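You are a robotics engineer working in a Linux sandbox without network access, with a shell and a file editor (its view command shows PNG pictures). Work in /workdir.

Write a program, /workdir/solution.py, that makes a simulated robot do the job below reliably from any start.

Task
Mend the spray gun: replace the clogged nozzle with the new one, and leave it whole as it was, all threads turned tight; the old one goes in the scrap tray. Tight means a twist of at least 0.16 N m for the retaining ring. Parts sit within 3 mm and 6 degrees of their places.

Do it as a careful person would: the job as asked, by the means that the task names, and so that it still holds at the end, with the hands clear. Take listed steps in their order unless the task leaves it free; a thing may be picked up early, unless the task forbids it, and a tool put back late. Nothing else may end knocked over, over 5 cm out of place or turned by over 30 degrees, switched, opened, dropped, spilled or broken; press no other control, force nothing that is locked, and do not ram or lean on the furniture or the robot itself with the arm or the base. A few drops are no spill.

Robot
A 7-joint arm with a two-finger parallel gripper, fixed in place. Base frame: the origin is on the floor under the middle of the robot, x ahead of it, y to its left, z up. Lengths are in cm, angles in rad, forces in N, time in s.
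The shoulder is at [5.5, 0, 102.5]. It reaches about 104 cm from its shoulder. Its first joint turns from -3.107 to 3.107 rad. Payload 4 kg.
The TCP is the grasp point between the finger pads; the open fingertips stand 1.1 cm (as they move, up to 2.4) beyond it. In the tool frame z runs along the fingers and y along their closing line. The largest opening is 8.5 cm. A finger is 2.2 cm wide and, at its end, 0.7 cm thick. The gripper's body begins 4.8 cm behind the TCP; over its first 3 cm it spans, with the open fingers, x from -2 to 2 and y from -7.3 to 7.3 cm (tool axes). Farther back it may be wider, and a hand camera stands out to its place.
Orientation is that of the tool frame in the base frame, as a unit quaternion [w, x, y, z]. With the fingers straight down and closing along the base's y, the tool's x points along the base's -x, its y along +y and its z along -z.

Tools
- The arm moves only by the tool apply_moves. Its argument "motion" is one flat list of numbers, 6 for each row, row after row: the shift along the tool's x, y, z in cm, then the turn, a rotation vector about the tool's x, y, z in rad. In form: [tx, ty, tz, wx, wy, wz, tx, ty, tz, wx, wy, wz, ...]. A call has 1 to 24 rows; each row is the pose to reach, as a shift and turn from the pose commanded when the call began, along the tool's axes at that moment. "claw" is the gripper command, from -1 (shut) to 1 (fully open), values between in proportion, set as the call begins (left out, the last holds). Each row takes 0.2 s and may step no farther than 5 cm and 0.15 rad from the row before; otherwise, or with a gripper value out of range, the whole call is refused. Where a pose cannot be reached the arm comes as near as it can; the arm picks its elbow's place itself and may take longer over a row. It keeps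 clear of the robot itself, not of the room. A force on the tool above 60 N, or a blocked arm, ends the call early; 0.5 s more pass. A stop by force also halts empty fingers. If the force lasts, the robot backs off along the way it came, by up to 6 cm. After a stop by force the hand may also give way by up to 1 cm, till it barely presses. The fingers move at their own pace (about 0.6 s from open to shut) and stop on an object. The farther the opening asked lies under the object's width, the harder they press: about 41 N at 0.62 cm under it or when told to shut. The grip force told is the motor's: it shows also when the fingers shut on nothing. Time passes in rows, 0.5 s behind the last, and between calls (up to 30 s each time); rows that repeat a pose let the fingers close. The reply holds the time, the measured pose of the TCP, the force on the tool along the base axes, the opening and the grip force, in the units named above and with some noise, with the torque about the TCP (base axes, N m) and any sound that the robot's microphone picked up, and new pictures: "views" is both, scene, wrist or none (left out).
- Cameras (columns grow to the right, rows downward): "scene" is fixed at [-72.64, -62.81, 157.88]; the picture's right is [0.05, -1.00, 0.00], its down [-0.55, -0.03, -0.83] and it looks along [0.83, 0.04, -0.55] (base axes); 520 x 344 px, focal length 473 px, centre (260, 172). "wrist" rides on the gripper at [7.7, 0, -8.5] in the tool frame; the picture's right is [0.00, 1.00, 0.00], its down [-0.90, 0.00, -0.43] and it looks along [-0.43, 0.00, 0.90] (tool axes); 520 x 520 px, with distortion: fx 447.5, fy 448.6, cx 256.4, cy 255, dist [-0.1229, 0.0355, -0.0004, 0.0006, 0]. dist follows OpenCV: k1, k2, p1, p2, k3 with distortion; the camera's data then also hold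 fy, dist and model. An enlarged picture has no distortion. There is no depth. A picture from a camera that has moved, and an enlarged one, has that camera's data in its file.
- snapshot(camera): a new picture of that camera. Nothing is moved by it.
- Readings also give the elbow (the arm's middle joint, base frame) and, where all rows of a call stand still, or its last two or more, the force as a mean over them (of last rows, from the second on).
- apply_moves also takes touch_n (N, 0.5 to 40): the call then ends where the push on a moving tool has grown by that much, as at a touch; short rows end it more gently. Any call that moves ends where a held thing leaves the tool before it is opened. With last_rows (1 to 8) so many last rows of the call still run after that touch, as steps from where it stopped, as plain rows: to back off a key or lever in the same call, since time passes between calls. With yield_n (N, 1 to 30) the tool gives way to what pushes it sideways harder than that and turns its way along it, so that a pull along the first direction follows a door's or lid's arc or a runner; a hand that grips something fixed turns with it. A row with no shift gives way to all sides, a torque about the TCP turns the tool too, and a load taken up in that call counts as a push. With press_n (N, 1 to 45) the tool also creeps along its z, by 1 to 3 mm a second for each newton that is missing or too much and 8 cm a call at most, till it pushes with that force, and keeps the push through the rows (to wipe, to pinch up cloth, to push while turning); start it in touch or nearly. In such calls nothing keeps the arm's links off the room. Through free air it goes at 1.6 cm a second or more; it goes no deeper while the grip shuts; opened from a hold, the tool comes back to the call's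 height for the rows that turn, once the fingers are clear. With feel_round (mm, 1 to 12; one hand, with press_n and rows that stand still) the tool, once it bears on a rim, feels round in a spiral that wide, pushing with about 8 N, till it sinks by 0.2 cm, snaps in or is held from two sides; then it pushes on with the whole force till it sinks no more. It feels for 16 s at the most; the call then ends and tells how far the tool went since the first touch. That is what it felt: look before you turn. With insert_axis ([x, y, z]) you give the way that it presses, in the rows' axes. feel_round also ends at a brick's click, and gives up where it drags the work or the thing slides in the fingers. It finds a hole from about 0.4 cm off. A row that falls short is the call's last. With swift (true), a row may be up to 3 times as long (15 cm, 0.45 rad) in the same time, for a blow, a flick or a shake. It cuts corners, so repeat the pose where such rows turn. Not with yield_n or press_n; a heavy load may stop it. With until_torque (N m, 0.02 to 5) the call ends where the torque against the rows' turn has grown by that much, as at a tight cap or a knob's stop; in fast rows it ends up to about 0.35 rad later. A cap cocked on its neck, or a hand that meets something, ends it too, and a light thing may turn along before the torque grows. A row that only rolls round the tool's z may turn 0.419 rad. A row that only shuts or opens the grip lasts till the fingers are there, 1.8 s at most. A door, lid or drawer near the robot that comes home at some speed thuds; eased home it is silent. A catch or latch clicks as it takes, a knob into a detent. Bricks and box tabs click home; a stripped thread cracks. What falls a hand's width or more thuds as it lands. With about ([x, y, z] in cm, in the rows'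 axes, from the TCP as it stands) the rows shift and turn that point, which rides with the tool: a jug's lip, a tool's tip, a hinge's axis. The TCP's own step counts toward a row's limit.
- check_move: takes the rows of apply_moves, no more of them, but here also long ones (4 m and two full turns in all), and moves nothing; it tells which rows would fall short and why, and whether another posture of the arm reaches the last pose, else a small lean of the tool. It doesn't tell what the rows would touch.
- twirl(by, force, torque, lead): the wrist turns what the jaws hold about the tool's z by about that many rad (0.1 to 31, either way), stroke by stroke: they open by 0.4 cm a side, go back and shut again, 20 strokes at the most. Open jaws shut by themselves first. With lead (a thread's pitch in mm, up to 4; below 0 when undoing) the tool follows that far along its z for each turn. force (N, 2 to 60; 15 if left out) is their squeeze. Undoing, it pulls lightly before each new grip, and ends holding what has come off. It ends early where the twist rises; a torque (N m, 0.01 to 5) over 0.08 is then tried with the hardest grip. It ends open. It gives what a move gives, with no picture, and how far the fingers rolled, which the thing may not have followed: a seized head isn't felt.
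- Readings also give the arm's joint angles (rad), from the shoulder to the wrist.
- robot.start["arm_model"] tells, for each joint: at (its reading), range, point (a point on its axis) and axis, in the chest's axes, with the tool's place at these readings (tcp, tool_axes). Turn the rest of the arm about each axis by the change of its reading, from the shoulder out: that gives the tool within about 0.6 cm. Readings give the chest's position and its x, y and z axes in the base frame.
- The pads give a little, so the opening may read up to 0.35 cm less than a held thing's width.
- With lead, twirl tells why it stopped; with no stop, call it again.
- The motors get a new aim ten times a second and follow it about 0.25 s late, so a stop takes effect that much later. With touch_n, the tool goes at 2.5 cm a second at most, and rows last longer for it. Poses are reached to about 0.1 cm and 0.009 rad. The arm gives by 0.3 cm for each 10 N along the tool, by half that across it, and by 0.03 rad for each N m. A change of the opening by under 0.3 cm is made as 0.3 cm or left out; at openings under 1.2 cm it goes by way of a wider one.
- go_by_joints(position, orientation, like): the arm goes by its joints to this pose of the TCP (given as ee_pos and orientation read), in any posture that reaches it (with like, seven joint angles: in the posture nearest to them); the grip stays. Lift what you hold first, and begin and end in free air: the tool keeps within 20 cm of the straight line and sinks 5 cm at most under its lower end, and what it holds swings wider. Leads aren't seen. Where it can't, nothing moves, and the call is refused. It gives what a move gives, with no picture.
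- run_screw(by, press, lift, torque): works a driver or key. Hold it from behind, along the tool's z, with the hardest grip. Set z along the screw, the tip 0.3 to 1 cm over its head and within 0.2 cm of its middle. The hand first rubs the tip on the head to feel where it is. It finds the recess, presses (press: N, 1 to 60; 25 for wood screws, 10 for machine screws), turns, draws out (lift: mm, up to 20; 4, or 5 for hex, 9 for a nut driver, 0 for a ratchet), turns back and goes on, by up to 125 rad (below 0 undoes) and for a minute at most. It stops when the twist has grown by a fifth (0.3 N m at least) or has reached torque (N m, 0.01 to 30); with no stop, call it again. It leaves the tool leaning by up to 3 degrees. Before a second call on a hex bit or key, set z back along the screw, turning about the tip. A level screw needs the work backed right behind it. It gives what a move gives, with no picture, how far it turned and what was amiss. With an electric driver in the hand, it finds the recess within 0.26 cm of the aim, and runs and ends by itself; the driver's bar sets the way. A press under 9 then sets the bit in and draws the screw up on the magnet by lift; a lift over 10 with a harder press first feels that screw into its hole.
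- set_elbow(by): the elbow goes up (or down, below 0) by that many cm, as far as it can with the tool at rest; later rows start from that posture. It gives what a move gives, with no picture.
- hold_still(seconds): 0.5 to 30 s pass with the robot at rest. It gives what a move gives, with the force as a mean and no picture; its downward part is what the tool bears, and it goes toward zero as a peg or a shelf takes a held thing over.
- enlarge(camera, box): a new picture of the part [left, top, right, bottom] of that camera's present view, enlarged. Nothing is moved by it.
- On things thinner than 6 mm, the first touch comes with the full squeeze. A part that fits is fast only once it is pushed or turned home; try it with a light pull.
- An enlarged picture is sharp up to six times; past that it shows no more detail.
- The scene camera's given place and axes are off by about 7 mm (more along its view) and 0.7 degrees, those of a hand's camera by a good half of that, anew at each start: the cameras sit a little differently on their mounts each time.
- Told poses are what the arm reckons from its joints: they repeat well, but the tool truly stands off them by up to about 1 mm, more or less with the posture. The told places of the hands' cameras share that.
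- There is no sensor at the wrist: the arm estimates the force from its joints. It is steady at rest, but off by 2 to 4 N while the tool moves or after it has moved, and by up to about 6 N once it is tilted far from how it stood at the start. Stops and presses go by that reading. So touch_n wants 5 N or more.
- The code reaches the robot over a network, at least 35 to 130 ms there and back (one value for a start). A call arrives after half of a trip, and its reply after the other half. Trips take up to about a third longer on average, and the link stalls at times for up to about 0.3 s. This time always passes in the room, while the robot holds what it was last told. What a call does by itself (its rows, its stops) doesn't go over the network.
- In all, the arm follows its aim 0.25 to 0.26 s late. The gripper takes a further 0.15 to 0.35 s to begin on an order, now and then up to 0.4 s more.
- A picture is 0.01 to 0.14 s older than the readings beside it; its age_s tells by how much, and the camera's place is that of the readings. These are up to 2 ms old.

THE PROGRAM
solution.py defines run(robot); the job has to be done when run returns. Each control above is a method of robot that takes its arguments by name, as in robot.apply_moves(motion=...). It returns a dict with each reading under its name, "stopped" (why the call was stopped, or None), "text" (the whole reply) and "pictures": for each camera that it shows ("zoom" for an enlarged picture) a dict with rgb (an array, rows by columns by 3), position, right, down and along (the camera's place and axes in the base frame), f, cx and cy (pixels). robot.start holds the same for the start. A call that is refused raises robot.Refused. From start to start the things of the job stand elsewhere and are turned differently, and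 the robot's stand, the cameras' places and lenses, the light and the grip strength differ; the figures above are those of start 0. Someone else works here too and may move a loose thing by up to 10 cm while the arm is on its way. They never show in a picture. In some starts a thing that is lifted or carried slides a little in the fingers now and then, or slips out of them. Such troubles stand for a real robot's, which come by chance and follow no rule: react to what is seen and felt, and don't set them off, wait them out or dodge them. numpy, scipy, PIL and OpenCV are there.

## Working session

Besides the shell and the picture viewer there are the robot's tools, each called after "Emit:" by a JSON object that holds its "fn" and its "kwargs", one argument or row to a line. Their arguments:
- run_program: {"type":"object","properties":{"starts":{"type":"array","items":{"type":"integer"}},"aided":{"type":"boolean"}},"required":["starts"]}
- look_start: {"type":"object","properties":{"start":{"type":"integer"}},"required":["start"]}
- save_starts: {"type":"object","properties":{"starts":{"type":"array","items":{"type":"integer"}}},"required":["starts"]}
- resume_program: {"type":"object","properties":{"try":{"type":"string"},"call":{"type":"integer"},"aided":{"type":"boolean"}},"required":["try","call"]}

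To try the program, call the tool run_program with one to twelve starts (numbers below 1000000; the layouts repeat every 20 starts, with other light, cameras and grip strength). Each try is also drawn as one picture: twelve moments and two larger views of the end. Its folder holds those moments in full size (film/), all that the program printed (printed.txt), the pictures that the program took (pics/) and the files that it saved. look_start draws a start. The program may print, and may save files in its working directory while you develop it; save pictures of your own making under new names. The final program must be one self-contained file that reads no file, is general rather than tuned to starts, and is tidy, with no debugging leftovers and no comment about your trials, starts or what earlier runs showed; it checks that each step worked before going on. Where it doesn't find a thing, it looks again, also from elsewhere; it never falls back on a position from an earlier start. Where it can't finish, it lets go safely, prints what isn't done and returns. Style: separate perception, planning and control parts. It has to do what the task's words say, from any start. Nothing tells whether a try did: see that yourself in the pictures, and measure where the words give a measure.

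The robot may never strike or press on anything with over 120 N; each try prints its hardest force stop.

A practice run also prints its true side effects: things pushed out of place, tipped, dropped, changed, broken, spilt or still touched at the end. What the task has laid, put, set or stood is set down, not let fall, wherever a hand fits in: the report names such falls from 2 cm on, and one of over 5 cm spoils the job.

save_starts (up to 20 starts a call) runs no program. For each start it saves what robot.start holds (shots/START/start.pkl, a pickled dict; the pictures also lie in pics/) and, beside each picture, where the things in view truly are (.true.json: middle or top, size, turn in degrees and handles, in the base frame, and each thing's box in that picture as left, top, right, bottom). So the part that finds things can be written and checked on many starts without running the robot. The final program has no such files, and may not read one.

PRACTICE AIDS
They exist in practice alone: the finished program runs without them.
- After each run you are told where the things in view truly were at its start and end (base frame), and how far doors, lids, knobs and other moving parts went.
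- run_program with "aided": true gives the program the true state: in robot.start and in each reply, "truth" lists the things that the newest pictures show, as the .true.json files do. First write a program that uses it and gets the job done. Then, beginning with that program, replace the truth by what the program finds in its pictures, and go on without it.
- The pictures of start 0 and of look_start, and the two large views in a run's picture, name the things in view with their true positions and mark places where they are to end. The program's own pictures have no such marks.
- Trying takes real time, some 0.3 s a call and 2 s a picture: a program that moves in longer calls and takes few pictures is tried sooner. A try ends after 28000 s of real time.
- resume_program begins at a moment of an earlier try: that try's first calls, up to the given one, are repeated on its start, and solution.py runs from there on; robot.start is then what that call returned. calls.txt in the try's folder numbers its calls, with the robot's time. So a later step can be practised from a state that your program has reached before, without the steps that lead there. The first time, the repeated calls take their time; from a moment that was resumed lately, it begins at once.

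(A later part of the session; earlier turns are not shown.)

```bash
cd /workdir; cat src/a_head.py src/b_shape.py src/c_parts.py
```

```text
"""Mend the spray gun: swap the clogged nozzle for the new one and close the gun again.

Lengths are in cm, angles in rad, places in the robot's base frame. The file has four parts:
the models of the parts, perception, planning and control; the job itself comes last.
"""
import contextlib
import itertools
from dataclasses import dataclass
from functools import cached_property

import cv2
import numpy as np
from scipy import ndimage
from scipy.optimize import least_squares
from scipy.spatial.transform import Rotation

UP = np.array([0.0, 0.0, 1.0])


class Trouble(Exception):
    """A step could not be done."""


def unit(v):
    return v / np.linalg.norm(v, axis=-1, keepdims=True)


def wrap(angle, period=2 * np.pi):
    """The equivalent angle nearest to zero."""
    return (angle + period / 2) % period - period / 2


def turn(rotvec):
    return Rotation.from_rotvec(rotvec).as_matrix()


def level(heading):
    """The horizontal unit vector with that heading."""
    return np.array([np.cos(heading), np.sin(heading), 0.0])


def at_height(point, z):
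    return np.array([point[0], point[1], z])


@dataclass(frozen=True)
class Pose:
    """A frame: its origin and its axes, as columns."""
    p: np.ndarray
    R: np.ndarray

    def __matmul__(self, other):
        return Pose(self.apply(other.p), self.R @ other.R)

    def apply(self, points):
        return np.asarray(points, float) @ self.R.T + self.p

    def inverse(self):
        return Pose(-self.R.T @ self.p, self.R.T)

    def shifted(self, shift):
        return Pose(self.p + shift, self.R)

    def turned(self, rotvec, about):
        rotation = turn(rotvec)
        return Pose(about + rotation @ (self.p - about), rotation @ self.R)

    def near(self, other, distance, angle):
        between = self.inverse() @ other
        return np.linalg.norm(between.p) < distance and Rotation.from_matrix(between.R).magnitude() < angle

    @property
    def axis(self):
        return self.R[:, 2]

    @property
    def yaw(self):
        return float(np.arctan2(self.R[1, 0], self.R[0, 0]))

    @property
    def tilt(self):
        return float(np.arccos(np.clip(self.R[2, 2], -1, 1)))

    @property
    def lying(self):
        return self.tilt > np.pi / 4


def upright(point, yaw=0.0):
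    return Pose(np.array(point, float), turn(UP * yaw))


IDENTITY = upright([0, 0, 0])


# ======================================================================================
# Models of the parts
# ======================================================================================

class Shape:
    """A turned part in its own frame: z along its axis, from its foot up.

    skin and bore are its outer and inner profiles as (radius, z), from the foot up; rims are the
    sharp circular edges; horn is (inner x at the root, inner x at the top, outer x, half width,
    z of the root, z of the top) of the two horns that stand on its x axis.
    """

    def __init__(self, skin, rims, bore=None, horn=None):
        self.skin = np.array(skin, float)
        self.rims = rims
        self.bore = None if bore is None else np.array(bore, float)
        self.horn = horn
        self.radius = self.skin[:, 0].max()
        self.height = horn[5] if horn else self.skin[-1, 1]
        self.middle = UP * (self.skin[0, 1] + self.height) / 2

    def holds(self, points):
        """Which of these points lie within the material."""
        x, y, z = np.moveaxis(points, -1, 0)
        r = np.hypot(x, y)
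        skim = 0.012
        inside = (r < np.interp(z, self.skin[:, 1], self.skin[:, 0]) - skim)
        inside &= (z > self.skin[0, 1] + skim) & (z < self.skin[-1, 1] - skim)
        if self.bore is not None:
            inside &= r > np.interp(z, self.bore[:, 1], self.bore[:, 0]) + skim
        if self.horn:
            root, tip, outer, half, low, high = self.horn
            inside |= ((abs(x) > np.interp(z, [low, high], [root, tip]) + skim) & (abs(x) < outer - skim)
                       & (abs(y) < half - skim) & (z > low - 0.2) & (z < high - skim))
        return inside

    def edges(self, eye, spacing=0.1):
        """Points and tangents of the edges that can be seen from eye."""
        lines = self._flanks(eye) + self._horn_lines()
        pieces = [self._circle(r, z, spacing) for r, z in self.rims] + self._shoulders(eye, spacing)
        for a, b in lines:
            count = max(1, int(np.linalg.norm(b - a) / spacing))
            share = (np.arange(count)[:, None] + 0.5) / count
            pieces.append((a + share * (b - a), np.tile(unit(b - a), (count, 1))))
        points, tangents = (np.concatenate(column) for column in zip(*pieces))
        steps = np.geomspace(0.03, 5.0, 40)[:, None, None]
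        seen = ~self.holds(points + steps * unit(eye - points)).any(axis=0)
        return points[seen], tangents[seen]

    @staticmethod
    def _circle(r, z, spacing):
        angle = np.linspace(0, 2 * np.pi, max(20, int(2 * np.pi * r / spacing)), endpoint=False)
        c, s = np.cos(angle), np.sin(angle)
        return np.c_[r * c, r * s, np.full_like(c, z)], np.c_[-s, c, np.zeros_like(c)]

    def _flanks(self, eye):
        """The straight outlines of the cones and cylinders."""
        lines = []
        for (r0, z0), (r1, z1) in zip(self.skin[:-1], self.skin[1:]):
            if z1 - z0 > 0.05:
                cosine = (r0 + (r1 - r0) / (z1 - z0) * (eye[2] - z0)) / max(np.hypot(*eye[:2]), 1e-6)
                for side in (-1, 1) if abs(cosine) < 1 else ():
                    out = level(np.arctan2(eye[1], eye[0]) + side * np.arccos(cosine))
                    lines.append((r0 * out + z0 * UP, r1 * out + z1 * UP))
        return lines

    def _shoulders(self, eye, spacing):
        """The arcs along which a blunt corner of the profile makes the outline."""
        profile = np.vstack([[0, self.skin[0, 1]], self.skin, [0, self.skin[-1, 1]]])
        arcs = []
        for before, (r, z), after in zip(profile, profile[1:], profile[2:]):
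            if (r, z) not in self.rims:
                points, tangents = self._circle(r, z, spacing)
                sight = eye - points
                outward = (sight[:, :2] * points[:, :2]).sum(axis=1) / r
                faces = [dz * outward - dr * sight[:, 2] > 0 for dr, dz in ((r, z) - before, after - (r, z))]
                arcs.append((points[faces[0] != faces[1]], tangents[faces[0] != faces[1]]))
        return arcs

    def _horn_lines(self):
        if not self.horn:
            return []
        root, tip, outer, half, low, high = self.horn
        lines = [((tip, -half, high), (tip, half, high)), ((outer, -half, high), (outer, half, high)),
                 ((root, -half, low), (root, half, low))]
        for y in (-half, half):
            lines += [((tip, y, high), (outer, y, high)), ((root, y, low), (tip, y, high)),
                      ((outer, y, low), (outer, y, high))]
        return [tuple(np.array(line) * [side, 1, 1]) for line in lines for side in (-1, 1)]


RING = Shape(skin=[(2.23, 0.0), (2.23, 1.45), (2.06, 1.65)], rims=[(2.06, 1.65), (1.394, 1.65)],
             bore=[(1.85, 0.0), (1.85, 1.25), (1.394, 1.251), (1.394, 1.65)])
CAP = Shape(skin=[(1.72, 0.0), (1.72, 0.39), (1.325, 0.391), (1.325, 2.23), (1.105, 2.7)],
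            rims=[(1.72, 0.39), (1.105, 2.7), (0.213, 2.7)], horn=(0.622, 0.935, 1.174, 0.393, 2.7, 3.556))
NOZZLE = Shape(skin=[(0.455, 0.0), (0.455, 1.0), (0.802, 1.06), (0.802, 2.365), (0.225, 3.17), (0.161, 3.477)],
               rims=[(0.455, 0.0), (0.802, 1.06), (0.161, 3.477)])

# The gun's frame has its origin in the middle of the neck's top face, on which the cap sits.
NECK = Shape(skin=[(1.788, -1.24), (1.788, -0.19), (1.68, 0.0)], rims=[(1.68, 0.0), (0.634, 0.0)])
HEAD = Shape(skin=[(2.23, -0.91), (2.23, 0.51), (2.06, 0.71), (1.325, 0.711), (1.325, 2.23), (1.105, 2.7)],
             rims=[(2.06, 0.71), (1.394, 0.71), (1.105, 2.7), (0.213, 2.7)], horn=CAP.horn)
NECK_HEIGHT = 8.6    # of that face above the bench
RING_DROP = 0.93     # of the tight ring's foot below that face
RING_START = 0.5     # of the loose ring's foot, as it rests on the start of the thread
NOZZLE_DROP = 1.06   # of the seated nozzle's foot
THREAD_LEAD = 0.15

BRASS, BLUE, RED, GREEN = (44, 20), (217, 17), (2, 16), (152, 28)    # hue and its leeway, in degrees
SURE = 0.5    # the share of a shape's edges that a picture has to bear out


@dataclass(eq=False)
class Part:
    """A loose part: what it is like, and what is known of where it is."""
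    name: str
    shape: Shape
    width: float               # across which it is gripped,
    band: tuple                # between these heights above its foot
    drop: float                # of its foot below the neck's top, when it is put on the gun
    entry: float               # the height above that at which it has to be lined up
    tint: tuple = None
    topples: bool = False      # whether a fall is apt to leave it lying
    sure: float = SURE
    pose: Pose = None          # where it was last
    found: bool = False        # whether it is taken to be there still
    upset: bool = False        # whether it may have fallen

    @cached_property
    def hull(self):
        return post(np.zeros(3), self.shape.radius, self.shape.height)

    @property
    def middle(self):
        return self.pose.apply(self.shape.middle)

    def lies_at(self, pose):
        """Notes the outcome of looking for the part: its pose, or None."""
        self.found = pose is not None
        self.upset |= not self.found and self.pose is not None
        self.pose = pose or self.pose


def gun_parts():
    """The ring, the cap, the clogged nozzle, and the new one, which mirrors what is round it."""
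    nozzle = dict(shape=NOZZLE, width=1.6, band=(1.4, 2.36), drop=NOZZLE_DROP, entry=1.5, topples=True)
    return (Part("retaining ring", RING, width=4.46, band=(0.35, 1.45), drop=RING_START, entry=3.3, tint=BLUE),
            Part("air cap", CAP, width=2.65, band=(0.85, 2.23), drop=0.0, entry=2.9, tint=BRASS),
            Part("clogged nozzle", tint=RED, **nozzle), Part("new nozzle", sure=0.4, **nozzle))


class Hand:
    """The gripper at some opening, as boxes in the tool's frame."""
    PAD = 1.1                            # half the width of a finger
    CAMERA = np.array([7.7, 0.0, -8.5])
    CAMERA_PITCH = 0.445                 # of the tool, for the camera to look straight down
    PITCHES = (-0.8, 1.0)                # between which the hand's body stays above its fingertips

    def __init__(self, opening):
        self.tip = np.interp(opening, [1.6, 2.7, 4.4, 6.0, 8.5], [2.4, 2.35, 2.2, 1.9, 1.1])
        gap, tip = opening / 2, self.tip
        finger = np.array([[[-self.PAD, gap, tip - 4.0], [self.PAD, gap + 0.75, tip]],
                           [[-self.PAD, gap, tip - 4.0], [self.PAD, gap + 1.6, tip - 0.8]],
                           [[-1.6, gap, -4.8], [1.6, gap + 2.8, tip - 2.6]]])
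        self.fingers = np.concatenate([finger, np.sort(finger * [1, -1, 1], axis=1)])
        self.boxes = np.concatenate([self.fingers, [[[-2.0, -5.0 - gap / 2, -4.8], [2.0, 5.0 + gap / 2, -2.6]],
                                                    [[-2.0, -7.3, -7.8], [2.0, 7.3, -4.8]],
                                                    [[-6.5, -4.8, -16.0], [10.3, 4.8, -7.2]],
                                                    [[-4.8, -4.8, -36.0], [8.0, 4.8, -16.0]]]])


def box_distance(points, boxes):
    """How far each point lies from the nearest of the boxes."""
    points = points[..., None, :]
    outside = np.maximum(np.maximum(boxes[:, 0] - points, points - boxes[:, 1]), 0)
    return np.sqrt((outside ** 2).sum(axis=-1).min(axis=-1))


def post(foot, radius, height):
    """Points on an upright cylinder."""
    angles = np.linspace(0, 2 * np.pi, int(12 * radius) + 4, endpoint=False)
    rings = [(radius, z) for z in np.linspace(0, height, int(height / 0.6) + 2)]
    rings += [(r, height) for r in np.arange(0, radius, 0.6)]
    return foot + np.array([r * level(angle) + z * UP for r, z in rings for angle in angles])
```

```bash
cd /workdir; cat src/h_plan.py src/i_arm.py
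```

```text
# ======================================================================================
# Planning
# ======================================================================================

HOVER = 4.5        # above a grip or a seat, for the last look
PLAY = 1.4         # by which the fingers open wider than a part
OVERLOOK = 39.0    # the camera's height over the mat for a survey; the hand is then above everything
HEADINGS = np.radians(np.arange(0, 360, 10))


def pointing(heading, pitch=0.0):
    """The tool's axes: fingers down, the camera's side toward heading, the fingers pitched toward that side."""
    return np.column_stack([level(heading), level(heading - np.pi / 2), -UP]) @ turn([0, pitch, 0])


def heading_of(pose):
    return np.arctan2(pose.R[0, 1], -pose.R[1, 1])


def pitch_of(pose):
    return np.arctan2(pose.R[2, 0], -pose.R[2, 2])


class Reach:
    """Which poses the arm can take, and the way from one to another."""
    MOST_ROLL, MOST_BEND = 2.55, 1.95    # of the last two joints

    def __init__(self, start):
        model = start["arm_model"]
        points = np.array(model["point"], float)
        shoulder = at_height(points[0], points[1, 2])
        self.shoulder = shoulder + start["chest position"]
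        self.upper_arm, self.forearm, self.hand = (
            np.linalg.norm(a - b) for a, b in ((shoulder, points[3]), (points[3], points[5]), (points[5], model["tcp"])))

    def bearing(self, point):
        return np.arctan2(*(point - self.shoulder)[1::-1])

    def roll(self, pose):
        """How far the hand is turned from having its camera on the far side."""
        return wrap(heading_of(pose) - self.bearing(pose.p))

    def elbow(self, pose):
        """Where the elbow is at its highest with the tool at that pose; None if the pose is too near or too far."""
        wrist = pose.p - self.hand * pose.axis - self.shoulder
        span, out = np.linalg.norm(wrist), unit(wrist)
        if not 27 < span < self.upper_arm + self.forearm - 1.2:
            return None
        along = (span ** 2 + self.upper_arm ** 2 - self.forearm ** 2) / (2 * span)
        return self.shoulder + along * out + np.sqrt(self.upper_arm ** 2 - along ** 2) * unit(UP - out[2] * out)

    def allows(self, pose):
        """Whether the arm takes the pose with its wrist bent downward and its last two joints clear of their ends."""
        elbow = self.elbow(pose)
        if elbow is None or abs(self.roll(pose)) > self.MOST_ROLL:
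            return False
        forearm = unit(pose.p - self.hand * pose.axis - elbow)
        under = unit(forearm[2] * forearm - UP)
        ahead, down, aside = np.array([forearm, under, np.cross(forearm, under)]) @ pose.axis
        return ahead > np.cos(self.MOST_BEND) and down > 0.22 and abs(aside) < 1.8 * down

    def path(self, a, b, step, swing):
        """Poses from a to b, no more than step and swing apart, with the hand rolling the way that it can."""
        spin = wrap(self.bearing(b.p) - self.bearing(a.p)) + self.roll(b) - self.roll(a)
        lean = Rotation.from_matrix(a.R.T @ turn(-spin * UP) @ b.R).as_rotvec()
        count = int(max(np.linalg.norm(b.p - a.p) / step, (abs(spin) + np.linalg.norm(lean)) / swing)) + 1
        return [Pose(a.p + share * (b.p - a.p), turn(share * spin * UP) @ a.R @ turn(share * lean))
                for share in np.arange(1, count + 1) / count]


def hand_boxes(opening, part=None, held=None):
    """The hand's boxes, with one more round the part that it holds."""
    boxes = Hand(opening).boxes
    if part is None:
        return boxes
    surface = held.apply(part.hull)
    return np.concatenate([boxes, [[surface.min(axis=0), surface.max(axis=0)]]])


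def clearance(pose, boxes, obstacles, enough=3.0):
    """How near the boxes come to the obstacles with the tool at that pose, up to enough."""
    points = pose.inverse().apply(obstacles)
    near = ((points > boxes[:, 0].min(axis=0) - enough) & (points < boxes[:, 1].max(axis=0) + enough)).all(axis=1)
    return box_distance(points[near], boxes).min(initial=enough)


def grip_on(part, pose, heading, pitch=0.0, offset=0.0):
    """The tool's pose for gripping the part by its band, offset along the pads from their middle."""
    low, high = part.band
    axes = pointing(heading, pitch)
    depth = part.width / 2 - 0.2 if pose.lying else (high - low) / 2    # of the fingertips under the band's middle
    overlap = (depth - Hand.PAD * abs(np.sin(pitch)) - offset * np.sin(pitch)) / np.cos(pitch)
    contact = np.array([offset, 0, Hand(part.width).tip - overlap])
    return Pose(pose.apply((low + high) / 2 * UP) - axes @ contact, axes)


def squared_up(part, held):
    """The part's pose in the tool's frame once the jaws have set it parallel to their pads."""
    return held.turned(np.cross(held.axis, unit(held.axis * [1, 0, 1])), held.apply(part.shape.middle))


def standing_on(spot):
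    """The ways to stand a part on the spot, each with its penalty."""
    return [(0.0, upright(spot, yaw)) for yaw in HEADINGS]


def lying_on(spot, part, held):
    """The poses in which the held part can be laid on the spot."""
    pitch = np.arctan(held.axis[2] / (held.axis[0] or 1e-9))
    attitudes = [pointing(heading, pitch) @ held.R for heading in HEADINGS]
    return [Pose(spot + part.width / 2 * UP - axes @ part.shape.middle, axes) for axes in attitudes]


def slanted_grips(part, pose):
    """Grips on a lying part from the side of its top, after which the hand can stand it up; each with its penalty."""
    top = np.arctan2(*pose.axis[1::-1])
    return [(0.0, grip_on(part, pose, top + np.pi, 0.87, -0.7)), (0.5, grip_on(part, pose, top, -0.7, 0.65))]


def search_pattern(count):
    """Level shifts that cover a disc evenly, from its middle outward."""
    return [0.05 * np.sqrt(k) * level(2.4 * k) for k in range(1, count + 1)]


class Planner:
    """Chooses grips, places and routes that the arm can reach and that keep it off the obstacles."""

    def __init__(self, reach):
        self.reach = reach

    def workable(self, pose):
        return Hand.PITCHES[0] < pitch_of(pose) < Hand.PITCHES[1] and all(
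            self.reach.allows(pose.shifted(rise * UP)) for rise in (0, HOVER))

    def best(self, options, part, obstacles):
        """Of (penalty, pose), the workable pose with the most room for the least penalty, or None; and its room."""
        best, least, boxes = (None, 0.0), np.inf, hand_boxes(part.width + PLAY)
        for penalty, pose in sorted(options, key=lambda option: option[0]):
            if penalty >= least:
                break
            if self.workable(pose):
                room = clearance(pose, boxes, obstacles, 2.0)
                cost = penalty + 2.0 - room + 6 * max(0.6 - room, 0)
                if cost < least:
                    best, least = (pose, room), cost
        return best

    def grip(self, part, obstacles, liked_heading, goals):
        """The tool's pose for taking the part, if possible so that it can be brought to one of the goals; or None."""
        if part.pose.lying:
            top = np.arctan2(*part.pose.axis[1::-1])
            options = slanted_grips(part, part.pose) + [
                (2.5 + abs(pitch), grip_on(part, part.pose, heading, pitch, -pitch))
                for heading in (top, top + np.pi) for pitch in (0, -0.3, 0.3)]
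        else:
            options = [(0.25 * abs(wrap(swing)) + 3 * abs(pitch) + 1.5 * abs(offset),
                        grip_on(part, part.pose, liked_heading + swing, pitch, offset))
                       for swing in HEADINGS for pitch in (0, -0.12, 0.12, -0.25, 0.25) for offset in (0, -0.4, 0.4)]
            carries = [goal @ part.pose.inverse() for goal in goals or [part.pose]]
            options = [(penalty + 6 * (not any(self.workable(carry @ pose) for carry in carries)), pose)
                       for penalty, pose in options]
        return self.best(options, part, obstacles)[0]

    def placing(self, part, held, options, obstacles, liked_heading):
        """Of (penalty, pose of the part), the best to bring the held part to with room to let go; or None."""
        tools = [(penalty, pose @ held.inverse()) for penalty, pose in options]
        tool, room = self.best([(penalty + 0.15 * abs(wrap(heading_of(tool) - liked_heading)), tool)
                                for penalty, tool in tools], part, obstacles)
        return tool @ held if room > 0.8 else None

    def setting_down(self, part, held, spots, obstacles, liked_heading):
        """The held part's pose on the first of the spots that will do, or None.

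        It is stood if the grip allows that; else it is laid so that a slanted grip can take it next.
        """
        stood = (standing_on(spot) for spot in spots)
        laid = ([(0.0, pose) for pose in lying_on(spot, part, held)
                 if self.best(slanted_grips(part, pose), part, obstacles)[1] > 1.5] for spot in spots)
        return next(filter(None, (self.placing(part, held, options, obstacles, liked_heading)
                                  for options in itertools.chain(stood, laid))), None)

    def route(self, here, goal, boxes, obstacles, ceiling):
        """Waypoints up, over and down to the goal, as low as the obstacles allow."""
        def raised(pose):
            poses = [pose.shifted(rise * UP) for rise in np.arange(0, max(ceiling - pose.p[2], 0) + 1, 2.0)]
            return poses[:1] + [pose for pose in poses[1:] if self.reach.allows(pose)]

        best, most = None, -1.0
        for a, b in sorted(itertools.product(raised(here), raised(goal)), key=lambda ends: sorted((end.p[2] for end in ends), reverse=True)):
            room = 1.5
            for pose in self.reach.path(a, b, 1.5, 0.15):
                room = clearance(pose, boxes, obstacles, room)
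                if room <= most:
                    break
            if room > most:
                best, most = [a, b, goal], room
            if most >= 1.5:
                break
        return best if most > 0.2 else None

    def overlook(self, point, across):
        """The tool's pose from which the camera looks straight down on that point of the mat, or None."""
        bearing = self.reach.bearing(point)
        for heading in (bearing + wrap(across - bearing, np.pi), bearing):
            for pitch in Hand.CAMERA_PITCH + np.array([0.0, 0.2, 0.4]):
                axes = pointing(heading, pitch)
                back = level(heading) * np.tan(pitch - Hand.CAMERA_PITCH)
                pose = Pose(point + OVERLOOK * (UP - back) - axes @ Hand.CAMERA, axes)
                if self.reach.allows(pose):
                    return pose
        return None

    def round_head(self, gun):
        """Poses from which the camera sees the gun's head from many sides and distances."""
        head, poses = gun.apply(HEAD.middle), []
        for roll, pitch, distance in ((0.0, 0.0, 11.5), (1.7, 0.0, 7.5), (1.2, 0.4, 6.5),
                                      (-1.0, 0.0, 5.5), (-2.4, -0.35, 7.0), (-2.2, 0.0, 5.5)):
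            axes = pointing(self.reach.bearing(head) + roll, pitch)
            poses.append(Pose(head - distance * axes[:, 2], axes))
        return [pose for pose in poses if self.reach.allows(pose)]


def ranked_spots(chart, room, least, enough, near):
    """Cells with at least that room, the best first: roomy, and close to the point near."""
    cells, room = chart.cells[::4, ::4], room[::4, ::4]
    cost = np.linalg.norm((cells - near)[..., :2], axis=-1) - 2.0 * np.minimum(room, enough)
    return cells[room >= least][np.argsort(cost[room >= least])]


def parking_spots(chart, part, others, gun):
    """Places on the bare mat where the part may stand, away from the other parts."""
    room = chart.depth(chart.mat)
    for other in others:
        away = np.linalg.norm((chart.cells - other.middle)[..., :2], axis=-1)
        room = np.minimum(room, away - other.shape.radius - 2.0)
    return ranked_spots(chart, room, part.shape.radius + 1.5, part.shape.radius + 4.5, gun.p)


def tray_spots(chart, gun):
    return ranked_spots(chart, chart.depth(chart.tray), 2.8, 4.5, gun.p) + chart.TRAY_FLOOR * UP


# ======================================================================================
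# Control
# ======================================================================================

class Arm:
    """Moves the tool and works the gripper. pose is the tool's pose as measured, aim as commanded."""
    WIDEST = 8.5

    def __init__(self, robot, reach):
        self.robot, self.reach = robot, reach
        self.reading = robot.start
        self.aim = self.pose

    @property
    def pose(self):
        w, x, y, z = self.reading["orientation"]
        return Pose(np.array(self.reading["ee_pos"], float), Rotation.from_quat([x, y, z, w]).as_matrix())

    @property
    def opening(self):
        return self.reading["grip_width"]

    @property
    def twist(self):
        """The torque against a clockwise turn about the vertical."""
        return self.reading["moment"][2]

    def grips(self, width):
        return self.reading["finger_force"] > 4 and abs(self.opening - width) < 0.6

    def _rows(self, rows, **options):
        self.reading = self.robot.apply_moves(motion=[float(value) for value in np.ravel(rows)], **options)
        aim = self.aim @ Pose(np.array(rows[-1][:3]), turn(rows[-1][3:]))
        arrived = not self.reading["stopped"] and aim.near(self.pose, 1.0, 0.08)
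        self.aim = aim if arrived else self.pose
        return arrived

    def move(self, goal, step=3.0, swing=0.13, **options):
        """Goes straight to the goal, by step and swing a row; tells whether it got there without a stop."""
        poses = self.reach.path(self.aim, goal, step, swing) + [goal]
        for first in range(0, len(poses), 20):
            to_tool = self.aim.inverse()
            steps = [to_tool @ pose for pose in poses[first:first + 20]]
            if not self._rows([[*row.p, *Rotation.from_matrix(row.R).as_rotvec()] for row in steps], **options):
                return False
        return True

    def settle(self, within):
        """In free air, nudges the tool till it stands within that distance of its aim, and about true to it."""
        goal = self.aim
        for _ in range(4):
            left = goal.inverse() @ self.pose
            slant = Rotation.from_matrix(left.R).as_rotvec()
            if np.linalg.norm(left.p * [1, 1, 0.5]) < within and np.linalg.norm(slant) < 0.012:
                return
            share = 1.0 if np.linalg.norm(left.p) > 0.2 else 0.6
            self.aim = goal @ Pose(share * left.p, turn(slant * (np.linalg.norm(slant) > 0.008)))
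            self.move(goal)

    def raise_elbow(self):
        """Brings the elbow back up if it has sunk to the side."""
        highest = self.reach.elbow(self.pose)
        if highest is not None and highest[2] - self.reading["elbow"][2] > 6.0:
            self.reading = self.robot.set_elbow(by=float(highest[2] - self.reading["elbow"][2]))
            self.aim = self.pose

    def feel_to(self, goal, step=0.5, force=7.0):
        """Goes slowly to the goal; tells whether it got there without touching anything."""
        return self.move(goal, step, 0.05, touch_n=force)

    def roll(self, angle, rise, swing=0.35, **options):
        """Turns anticlockwise about the downward fingers as it rises; tells whether it got through."""
        count = int(abs(angle) / swing) + 1
        shares = [*np.arange(1, count + 1) / count, 1.0]
        return self._rows([[0, 0, -rise * share, 0, 0, -angle * share] for share in shares], **options)

    def open_to(self, width):
        self._rows(np.zeros((1, 6)), claw=float(np.clip(2 * width / self.WIDEST - 1, -1, 1)))

    def close_on(self, width, squeeze=0.7):
        """Closes to squeeze under that width; tells whether something as wide is held."""
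        self.open_to(width - squeeze)
        return self.grips(width)
```

```bash
cd /workdir; cat src/j_job.py
```

```text
# ======================================================================================
# The job
# ======================================================================================

class Job:
    TRIES = 5            # for each part on each of its ways
    ROLL = -0.8          # of the hand, when it works at the gun
    STROKE = np.pi       # of the hand on the ring
    TIGHT = 0.35         # N m; the ring needs 0.16, and the reading is rough

    def __init__(self, robot):
        self.reach = Reach(robot.start)
        self.planner = Planner(self.reach)
        self.arm = Arm(robot, self.reach)
        self.eyes = Eyes(robot, self.arm)
        self.ring, self.cap, self.old, self.new = self.parts = gun_parts()
        self.gun = self.chart = None
        self.fixtures = np.zeros((0, 3))
        self.load = self.held = None    # the part in the fingers, and its pose in the tool's frame

    # ---- getting about ---------------------------------------------------------------

    @property
    def mat(self):
        return self.gun.p[2] - NECK_HEIGHT

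    def on_gun(self, part):
        return np.linalg.norm((part.middle - self.gun.p)[:2]) < 1.0

    def on_bench(self):
        """The parts that are known to be on the bench."""
        return [part for part in self.parts if part.found and not self.on_gun(part)]

    def obstacles(self, wanted=None):
        """Points on all that is in the hand's way; if the wanted part is on the gun, the gun's head is not."""
        if wanted and self.on_gun(wanted):
            parts, fixed = self.on_bench(), [self.fixtures]
        else:
            parts = [part for part in self.parts if part.found and part is not wanted]
            fixed = [self.fixtures, post(self.gun.p - 1.2 * UP, NECK.radius, 1.2)]
        return np.concatenate(fixed + [part.pose.apply(part.hull) for part in parts])

    def check(self, arrived=True):
        """Raises if the load is gone or the last move was stopped."""
        if self.load and not self.arm.grips(self.load.width):
            raise Trouble(f"the {self.load.name} slipped out of the fingers")
        if not arrived:
            raise Trouble(f"the arm was stopped: {self.arm.reading['stopped'] or 'it fell short'}")

    def travel(self, goal):
        self.arm.raise_elbow()
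        boxes = hand_boxes(self.arm.opening, self.load, self.held)
        route = self.planner.route(self.arm.aim, goal, boxes, self.obstacles(), self.mat + 32)
        if route is None:
            raise Trouble("there is no clear way for the hand")
        for before, waypoint in zip([self.arm.aim] + route, route):
            if not waypoint.near(before, 0.01, 0.001):
                self.check(self.arm.move(waypoint))
        self.arm.settle(0.2)
        self.check()

    def rise(self, by=HOVER):
        self.check(self.arm.move(self.arm.aim.shifted(by * UP), 1.5))

    def overlook(self, station):
        """Brings the camera over the mat, that far along the bench from the gun; tells whether it can."""
        point = at_height(self.gun.p, self.mat) + station * level(self.gun.yaw)
        pose = self.planner.overlook(point, self.gun.yaw + np.pi / 2)
        if pose is not None:
            self.travel(pose)
        return pose is not None

    # ---- finding things --------------------------------------------------------------

    def find_gun(self):
        """Finds the gun from afar, then from above."""
        start = self.arm.pose
        for swing in (0.0, 0.5, -0.5, 1.0, -1.0):
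            if swing:
                self.arm.move(start.turned(swing * UP, self.reach.shoulder))
            self.gun = self.eyes.gun_in_sight("scene") or self.eyes.gun_in_sight("wrist")
            if self.gun:
                break
        else:
            raise Trouble("the spray gun is nowhere to be seen")
        self.arm.open_to(Arm.WIDEST)
        for station in (0, 10, -10):
            gun = self.overlook(station) and self.eyes.gun_in_sight("wrist")
            if gun:
                self.gun = gun
                return self.measure_gun()
        raise Trouble("the spray gun is not where it seemed to be")

    def measure_gun(self):
        """Measures the gun's head, and the wrist camera's seat, from close by."""
        sightings = []
        for pose in self.planner.round_head(self.gun):
            self.travel(pose)
            sighting = self.eyes.sight_head(self.gun)
            if sighting:
                sightings.append(sighting)
        if len(sightings) < 3:
            raise Trouble("the gun's head could not be measured")
        self.gun = self.eyes.calibrate(sightings)
        for part, drop in ((self.ring, RING_DROP), (self.cap, 0.0), (self.old, NOZZLE_DROP)):
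            part.lies_at(self.gun.shifted(-drop * UP))
        self.chart_bench([])

    def chart_bench(self, views):
        """Notes the obstacles: the gun's body, and what else the views show apart from the loose parts."""
        foot = at_height(self.gun.p, self.mat)
        self.fixtures = np.concatenate([post(foot, 4.4, NECK_HEIGHT - 2.5), post(foot, 2.6, NECK_HEIGHT - 1.2)])
        if views:
            across = level(self.gun.yaw + np.pi / 2)
            self.chart = Chart(views, foot, across * np.sign(across @ (self.reach.shoulder - foot)))
            points = self.chart.obstacles
            for centre in [foot] + [part.middle for part in self.on_bench()]:
                points = points[np.linalg.norm((points - centre)[:, :2], axis=1) > 4.0]
            self.fixtures = np.concatenate([self.fixtures, points])

    def survey(self, wanted=None):
        """Charts the bench afresh and looks for the wanted part; looks farther afield if it or the tray is missing."""
        views = []
        if self.load is None:
            self.arm.open_to(Arm.WIDEST)
        for stations in ((14, 0, -14), (-26, -7, 7, 26)):
            for station in stations:
                if self.overlook(station):
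                    views.append(self.eyes.look())
                    if wanted and not wanted.found:
                        wanted.lies_at(self.spot(wanted, views[-1]))
            self.chart_bench(views)
            if self.chart and self.chart.tray.any() and (wanted is None or wanted.found):
                return
        raise Trouble(f"the {wanted.name if wanted and not wanted.found else 'scrap tray'} is nowhere to be seen")

    def spot(self, part, view):
        """The part's pose, if a close look bears out one of the places that the view suggests; else None."""
        points = part_guesses(view, part, self.mat)
        if part.pose is not None:
            points = sorted((point for point in points if np.linalg.norm((point - part.middle)[:2]) < 20),
                            key=lambda point: np.linalg.norm(point - part.middle))
        places = [upright(at_height(point, self.mat), part.pose.yaw if part.pose else 0.0) for point in points[:4]]
        if part.pose is not None and view.shows(view.pixels(part.middle), 30):
            places.append(part.pose)
        return next(filter(None, (self.eyes.locate(part, place, 1.5) for place in places)), None)

    # ---- taking parts ----------------------------------------------------------------

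    def take(self, part, goals):
        """Gets the part upright into the fingers; a part that lies is stood up on the mat first."""
        for _ in range(12):
            if self.load is None:
                if not part.found:
                    self.survey(part)
                self.pick(part, goals)
            elif self.held.axis[2] > -0.85:
                self.park()
            else:
                return
        raise Trouble(f"the {part.name} could not be taken")

    def pick(self, part, goals):
        """Grips and lifts the part if a last look from just above shows it where it was; else notes where it is."""
        grip = self.planner.grip(part, self.obstacles(wanted=part), self.gun_heading(self.ROLL), goals)
        if grip is None:
            raise Trouble(f"the {part.name} is out of reach")
        self.arm.open_to(part.width + PLAY)
        self.travel(grip.shifted(HOVER * UP))
        expected, threaded = part.pose, part is self.ring and self.on_gun(part)
        if part.upset or not threaded:
            part.lies_at(self.eyes.locate(part, expected, 1.5))
        shift = part.pose.p - expected.p
        if not part.found or np.linalg.norm(shift) > 0.6 or np.linalg.norm(part.pose.axis - expected.axis) > 0.12:
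            return
        if threaded:
            self.unscrew_ring()
        else:
            self.arm.move(grip.shifted(shift + HOVER * UP))
            self.arm.settle(0.1)
            if not self.arm.feel_to(grip.shifted(shift)):
                self.rise(0.3)
            if abs(self.arm.pose.p[2] - grip.p[2] - shift[2]) > 0.4 or not self.arm.close_on(part.width):
                part.upset = True
                raise Trouble(f"the fingers missed the {part.name}")
        self.load, self.held, part.found = part, squared_up(part, self.arm.pose.inverse() @ part.pose), False
        self.check(self.arm.feel_to(self.arm.aim.shifted(HOVER * UP), force=20))

    def gun_heading(self, roll):
        return self.reach.bearing(self.gun.p) + roll

    # ---- leaving parts ---------------------------------------------------------------

    def hold_over(self, target):
        """Brings the load over the target pose, seeing how it sits in the fingers; returns the tool's pose there."""
        for _ in range(3):
            self.travel((target @ self.held.inverse()).shifted(HOVER * UP))
            before, seen = self.held, self.eyes.in_hand(self.load, self.held)
            self.held = seen or before
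            if seen and seen.near(before, 0.3, 0.1):
                break
        tool = target @ self.held.inverse()
        self.check(self.arm.move(tool.shifted(HOVER * UP)))
        return tool

    def lower(self, tool, entry):
        """Lowers the load till it bears on something; returns how far above the tool's pose that is.

        At the height entry it is lined up closely.
        """
        arm = self.arm
        if arm.feel_to(tool.shifted(entry * UP)):
            arm.settle(0.06)
            if arm.feel_to(tool.shifted(0.4 * UP), step=0.2):
                arm.feel_to(tool.shifted(-0.6 * UP), step=0.1)
        self.check()
        return arm.pose.p[2] - tool.p[2]

    def release(self):
        part, self.load = self.load, None
        pose = self.arm.pose @ self.held
        part.lies_at(pose if pose.lying else upright(pose.p, pose.yaw))
        part.upset = pose.lying
        self.arm.open_to(part.width + PLAY)
        self.rise()

    def set_down(self, spots, ground):
        """Puts the load on one of the spots, after seeing that the ground there is still of that kind."""
        part = self.load
        target = self.planner.setting_down(part, self.held, spots[:150], self.obstacles(), heading_of(self.arm.pose))
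        if target is None:
            raise Trouble(f"there is no room for the {part.name}")
        tool = self.hold_over(target)
        spot = at_height(target.apply(part.shape.middle), spots[0][2])
        boxes = np.concatenate([Hand(part.width).fingers, hand_boxes(part.width, part, self.held)[-1:]])
        if not self.eyes.ground_is(ground, spot, part.shape.radius + 1.2, boxes) or abs(self.lower(tool, 1.0)) > 0.55:
            raise Trouble(f"the place for the {part.name} is not as it was")
        self.release()
        part.pose = part.pose.shifted((target.p[2] - part.pose.p[2]) * UP)

    def park(self):
        self.set_down(parking_spots(self.chart, self.load, self.on_bench(), self.gun), bare_mat)

    def scrap(self):
        self.set_down(tray_spots(self.chart, self.gun), tray_red)

    def seat(self, options):
        """Lowers the load onto the gun, in the best of these poses; where it catches, tries close by."""
        part = self.load
        target = self.planner.placing(part, self.held, options, np.zeros((0, 3)), self.gun_heading(self.ROLL))
        if target is None:
            raise Trouble(f"the {part.name} cannot be held over the gun")
        for shifts in np.split(np.array(search_pattern(24)), 4):
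            tool = self.hold_over(target)
            height = self.lower(tool, part.entry)
            for shift in shifts:
                if height > 0.3:
                    self.rise(0.3)
                    height = self.lower(tool.shifted(shift), height + 0.4)
            if height <= 0.3:
                return target
            self.rise(HOVER - height)
        raise Trouble(f"the {part.name} does not go home")

    def fit(self, options):
        """Puts the nozzle or the cap on the gun, lets go, and sees that it sits right."""
        part, target = self.load, self.seat(options)
        self.release()
        part.lies_at(self.eyes.locate(part, target, 0.6))
        if not part.found or not part.pose.near(target, 0.22, 0.05):
            raise Trouble(f"the {part.name} does not sit right")

    # ---- the ring's thread -----------------------------------------------------------

    def grip_ring(self, roll, squeeze):
        """Opens the fingers, turns the hand to this roll and grips the ring on the gun."""
        self.arm.open_to(self.ring.width + PLAY)
        grip = grip_on(self.ring, self.ring.pose, self.gun_heading(roll))
        if self.arm.aim.p[2] > grip.p[2] + 1.0:
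            self.travel(grip.shifted(HOVER * UP))
            self.check(self.arm.feel_to(grip))
        else:
            self.check(self.arm.move(grip))
        self.arm.settle(0.1)
        if not self.arm.close_on(self.ring.width, squeeze):
            self.ring.upset = True
            raise Trouble("the fingers missed the retaining ring")

    def turn_ring(self, angle, **options):
        """Turns the gripped ring anticlockwise along its thread; tells whether it went all the way."""
        before = heading_of(self.arm.pose)
        through = self.arm.roll(angle, THREAD_LEAD * angle / (2 * np.pi), **options)
        turned = angle / 2 + wrap(heading_of(self.arm.pose) - before - angle / 2)
        height = max(self.ring.pose.p[2] + THREAD_LEAD * turned / (2 * np.pi), self.gun.p[2] - RING_DROP)
        self.ring.pose = upright(at_height(self.gun.p, height))
        return through

    def unscrew_ring(self):
        """Undoes the ring stroke by stroke, till a light pull lifts it; ends gripping it."""
        for _ in range(14):
            self.grip_ring(-self.STROKE / 2, 0.7)
            self.check(self.turn_ring(self.STROKE))
            before = self.arm.pose
            self.arm.move(self.arm.aim.shifted(0.35 * UP))
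            risen = self.arm.pose.p[2] - before.p[2]
            if risen > 0.25:
                self.ring.pose = self.ring.pose.shifted(risen * UP)
                return
        raise Trouble("the retaining ring does not come off")

    def screw_ring(self):
        """Puts the held ring over the cap, runs it down its thread till the twist rises, and tightens it."""
        self.seat(standing_on(self.cap.pose.p - RING_START * UP))
        self.load, self.ring.upset = None, False
        self.ring.lies_at(upright(self.gun.p - RING_START * UP))
        for _ in range(20):
            self.grip_ring(self.STROKE / 2, 0.4)
            if not self.turn_ring(-self.STROKE, swing=0.15, until_torque=0.2) and self.tighten_ring():
                if self.ring.pose.p[2] > self.gun.p[2] - RING_DROP + 0.1:
                    raise Trouble("the retaining ring jams on its way down")
                return self.rise()
        raise Trouble("the retaining ring does not come tight")

    def tighten_ring(self):
        """Turns the ring on in small steps, and lets go; tells whether it was tight by then.

        The twist's reading drifts as the arm moves, so what counts is how far it falls as the fingers open.
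        """
        self.arm.open_to(self.ring.width + 0.6)
        slack = self.arm.twist
        self.arm.close_on(self.ring.width)
        for _ in range(16):
            if self.arm.twist - slack < self.TIGHT + 0.1:
                self.turn_ring(-0.03)
        loaded = self.arm.twist
        self.arm.open_to(self.ring.width + PLAY)
        return loaded - self.arm.twist > self.TIGHT

    # ---- mishaps ---------------------------------------------------------------------

    def back_off(self):
        """Gets the hand clear after a mishap, and notes where a load that is gone will have come down."""
        part = self.load
        if part and not self.arm.grips(part.width):
            self.load, part.pose, part.upset = None, self.arm.pose @ self.held, True
            ground = self.gun.p[2] - part.drop if self.on_gun(part) else self.mat
            part.lies_at(upright(at_height(part.middle, ground), part.pose.yaw))
        if self.load is None:
            self.arm.open_to(self.arm.opening + PLAY + 0.7)
        self.arm.feel_to(self.arm.aim.shifted(HOVER * UP), force=20)

    def let_go(self):
        """Gives up: sets down what is still held, and takes the hand away."""
        with contextlib.suppress(Trouble):
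            self.back_off()
            if self.load:
                self.park()
        if self.load:
            self.arm.feel_to(self.arm.aim.shifted((self.mat - self.arm.aim.p[2]) * UP))
            self.arm.open_to(self.load.width + PLAY)
        self.arm.feel_to(self.arm.aim.shifted(2 * HOVER * UP), force=20)

    # ---- the steps -------------------------------------------------------------------

    def carry(self, part, deliver, goals=()):
        """Takes the part, so that it can be brought to one of the goals, and delivers it; starts over on a mishap."""
        for attempt in range(self.TRIES):
            try:
                if attempt:
                    self.back_off()
                    self.survey()
                self.take(part, goals)
                return deliver()
            except Trouble as trouble:
                print(f"Mishap: {trouble}.")
        raise Trouble(f"the {part.name} could not be brought to its place")

    def scrap_old_nozzle(self):
        goals = [pose for spot in tray_spots(self.chart, self.gun)[:1] for _, pose in standing_on(spot)[::3]]
        self.carry(self.old, self.scrap, goals)

    def fit_new_nozzle(self):
        self.carry(self.new, lambda: self.fit(standing_on(self.gun.p - NOZZLE_DROP * UP)))

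    def close_gun(self):
        """Puts the cap on as it stood and the ring over it; does so again if the head then looks wrong."""
        cap_poses = [(0.0, self.gun), (3.0, upright(self.gun.p, self.gun.yaw + np.pi))]
        for attempt in range(3):
            if attempt:
                self.carry(self.ring, self.park)
            self.carry(self.cap, lambda: self.fit(cap_poses), [self.gun])
            self.carry(self.ring, self.screw_ring)
            if self.head_is_right():
                return self.rise(8)
        raise Trouble("the gun's head does not sit right")

    def head_is_right(self):
        for pose in self.planner.round_head(self.gun)[::-1]:
            self.travel(pose)
            sighting = self.eyes.sight_head(self.gun)
            if sighting:
                off = self.gun.inverse() @ sighting[1]
                if np.linalg.norm(off.p[:2]) < 0.25 and abs(off.yaw) < 0.08:
                    return True
        return False

    def steps(self):
        return [("find the gun", self.find_gun),
                ("find the new nozzle and the scrap tray", lambda: self.survey(self.new)),
                ("take the retaining ring off", lambda: self.carry(self.ring, self.park)),
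                ("take the air cap off", lambda: self.carry(self.cap, self.park)),
                ("put the clogged nozzle in the scrap tray", self.scrap_old_nozzle),
                ("fit the new nozzle", self.fit_new_nozzle),
                ("put the air cap back and tighten the ring", self.close_gun)]


def run(robot):
    job = Job(robot)
    steps = job.steps()
    try:
        while steps:
            steps[0][1]()
            steps.pop(0)
        print("Done: the gun has its new nozzle and is tight; the clogged nozzle is in the scrap tray.")
    except (Trouble, robot.Refused) as trouble:
        print(f"Stopped: {trouble}. Not done: {'; '.join(name for name, _ in steps)}.")
        with contextlib.suppress(robot.Refused):
            job.let_go()
```

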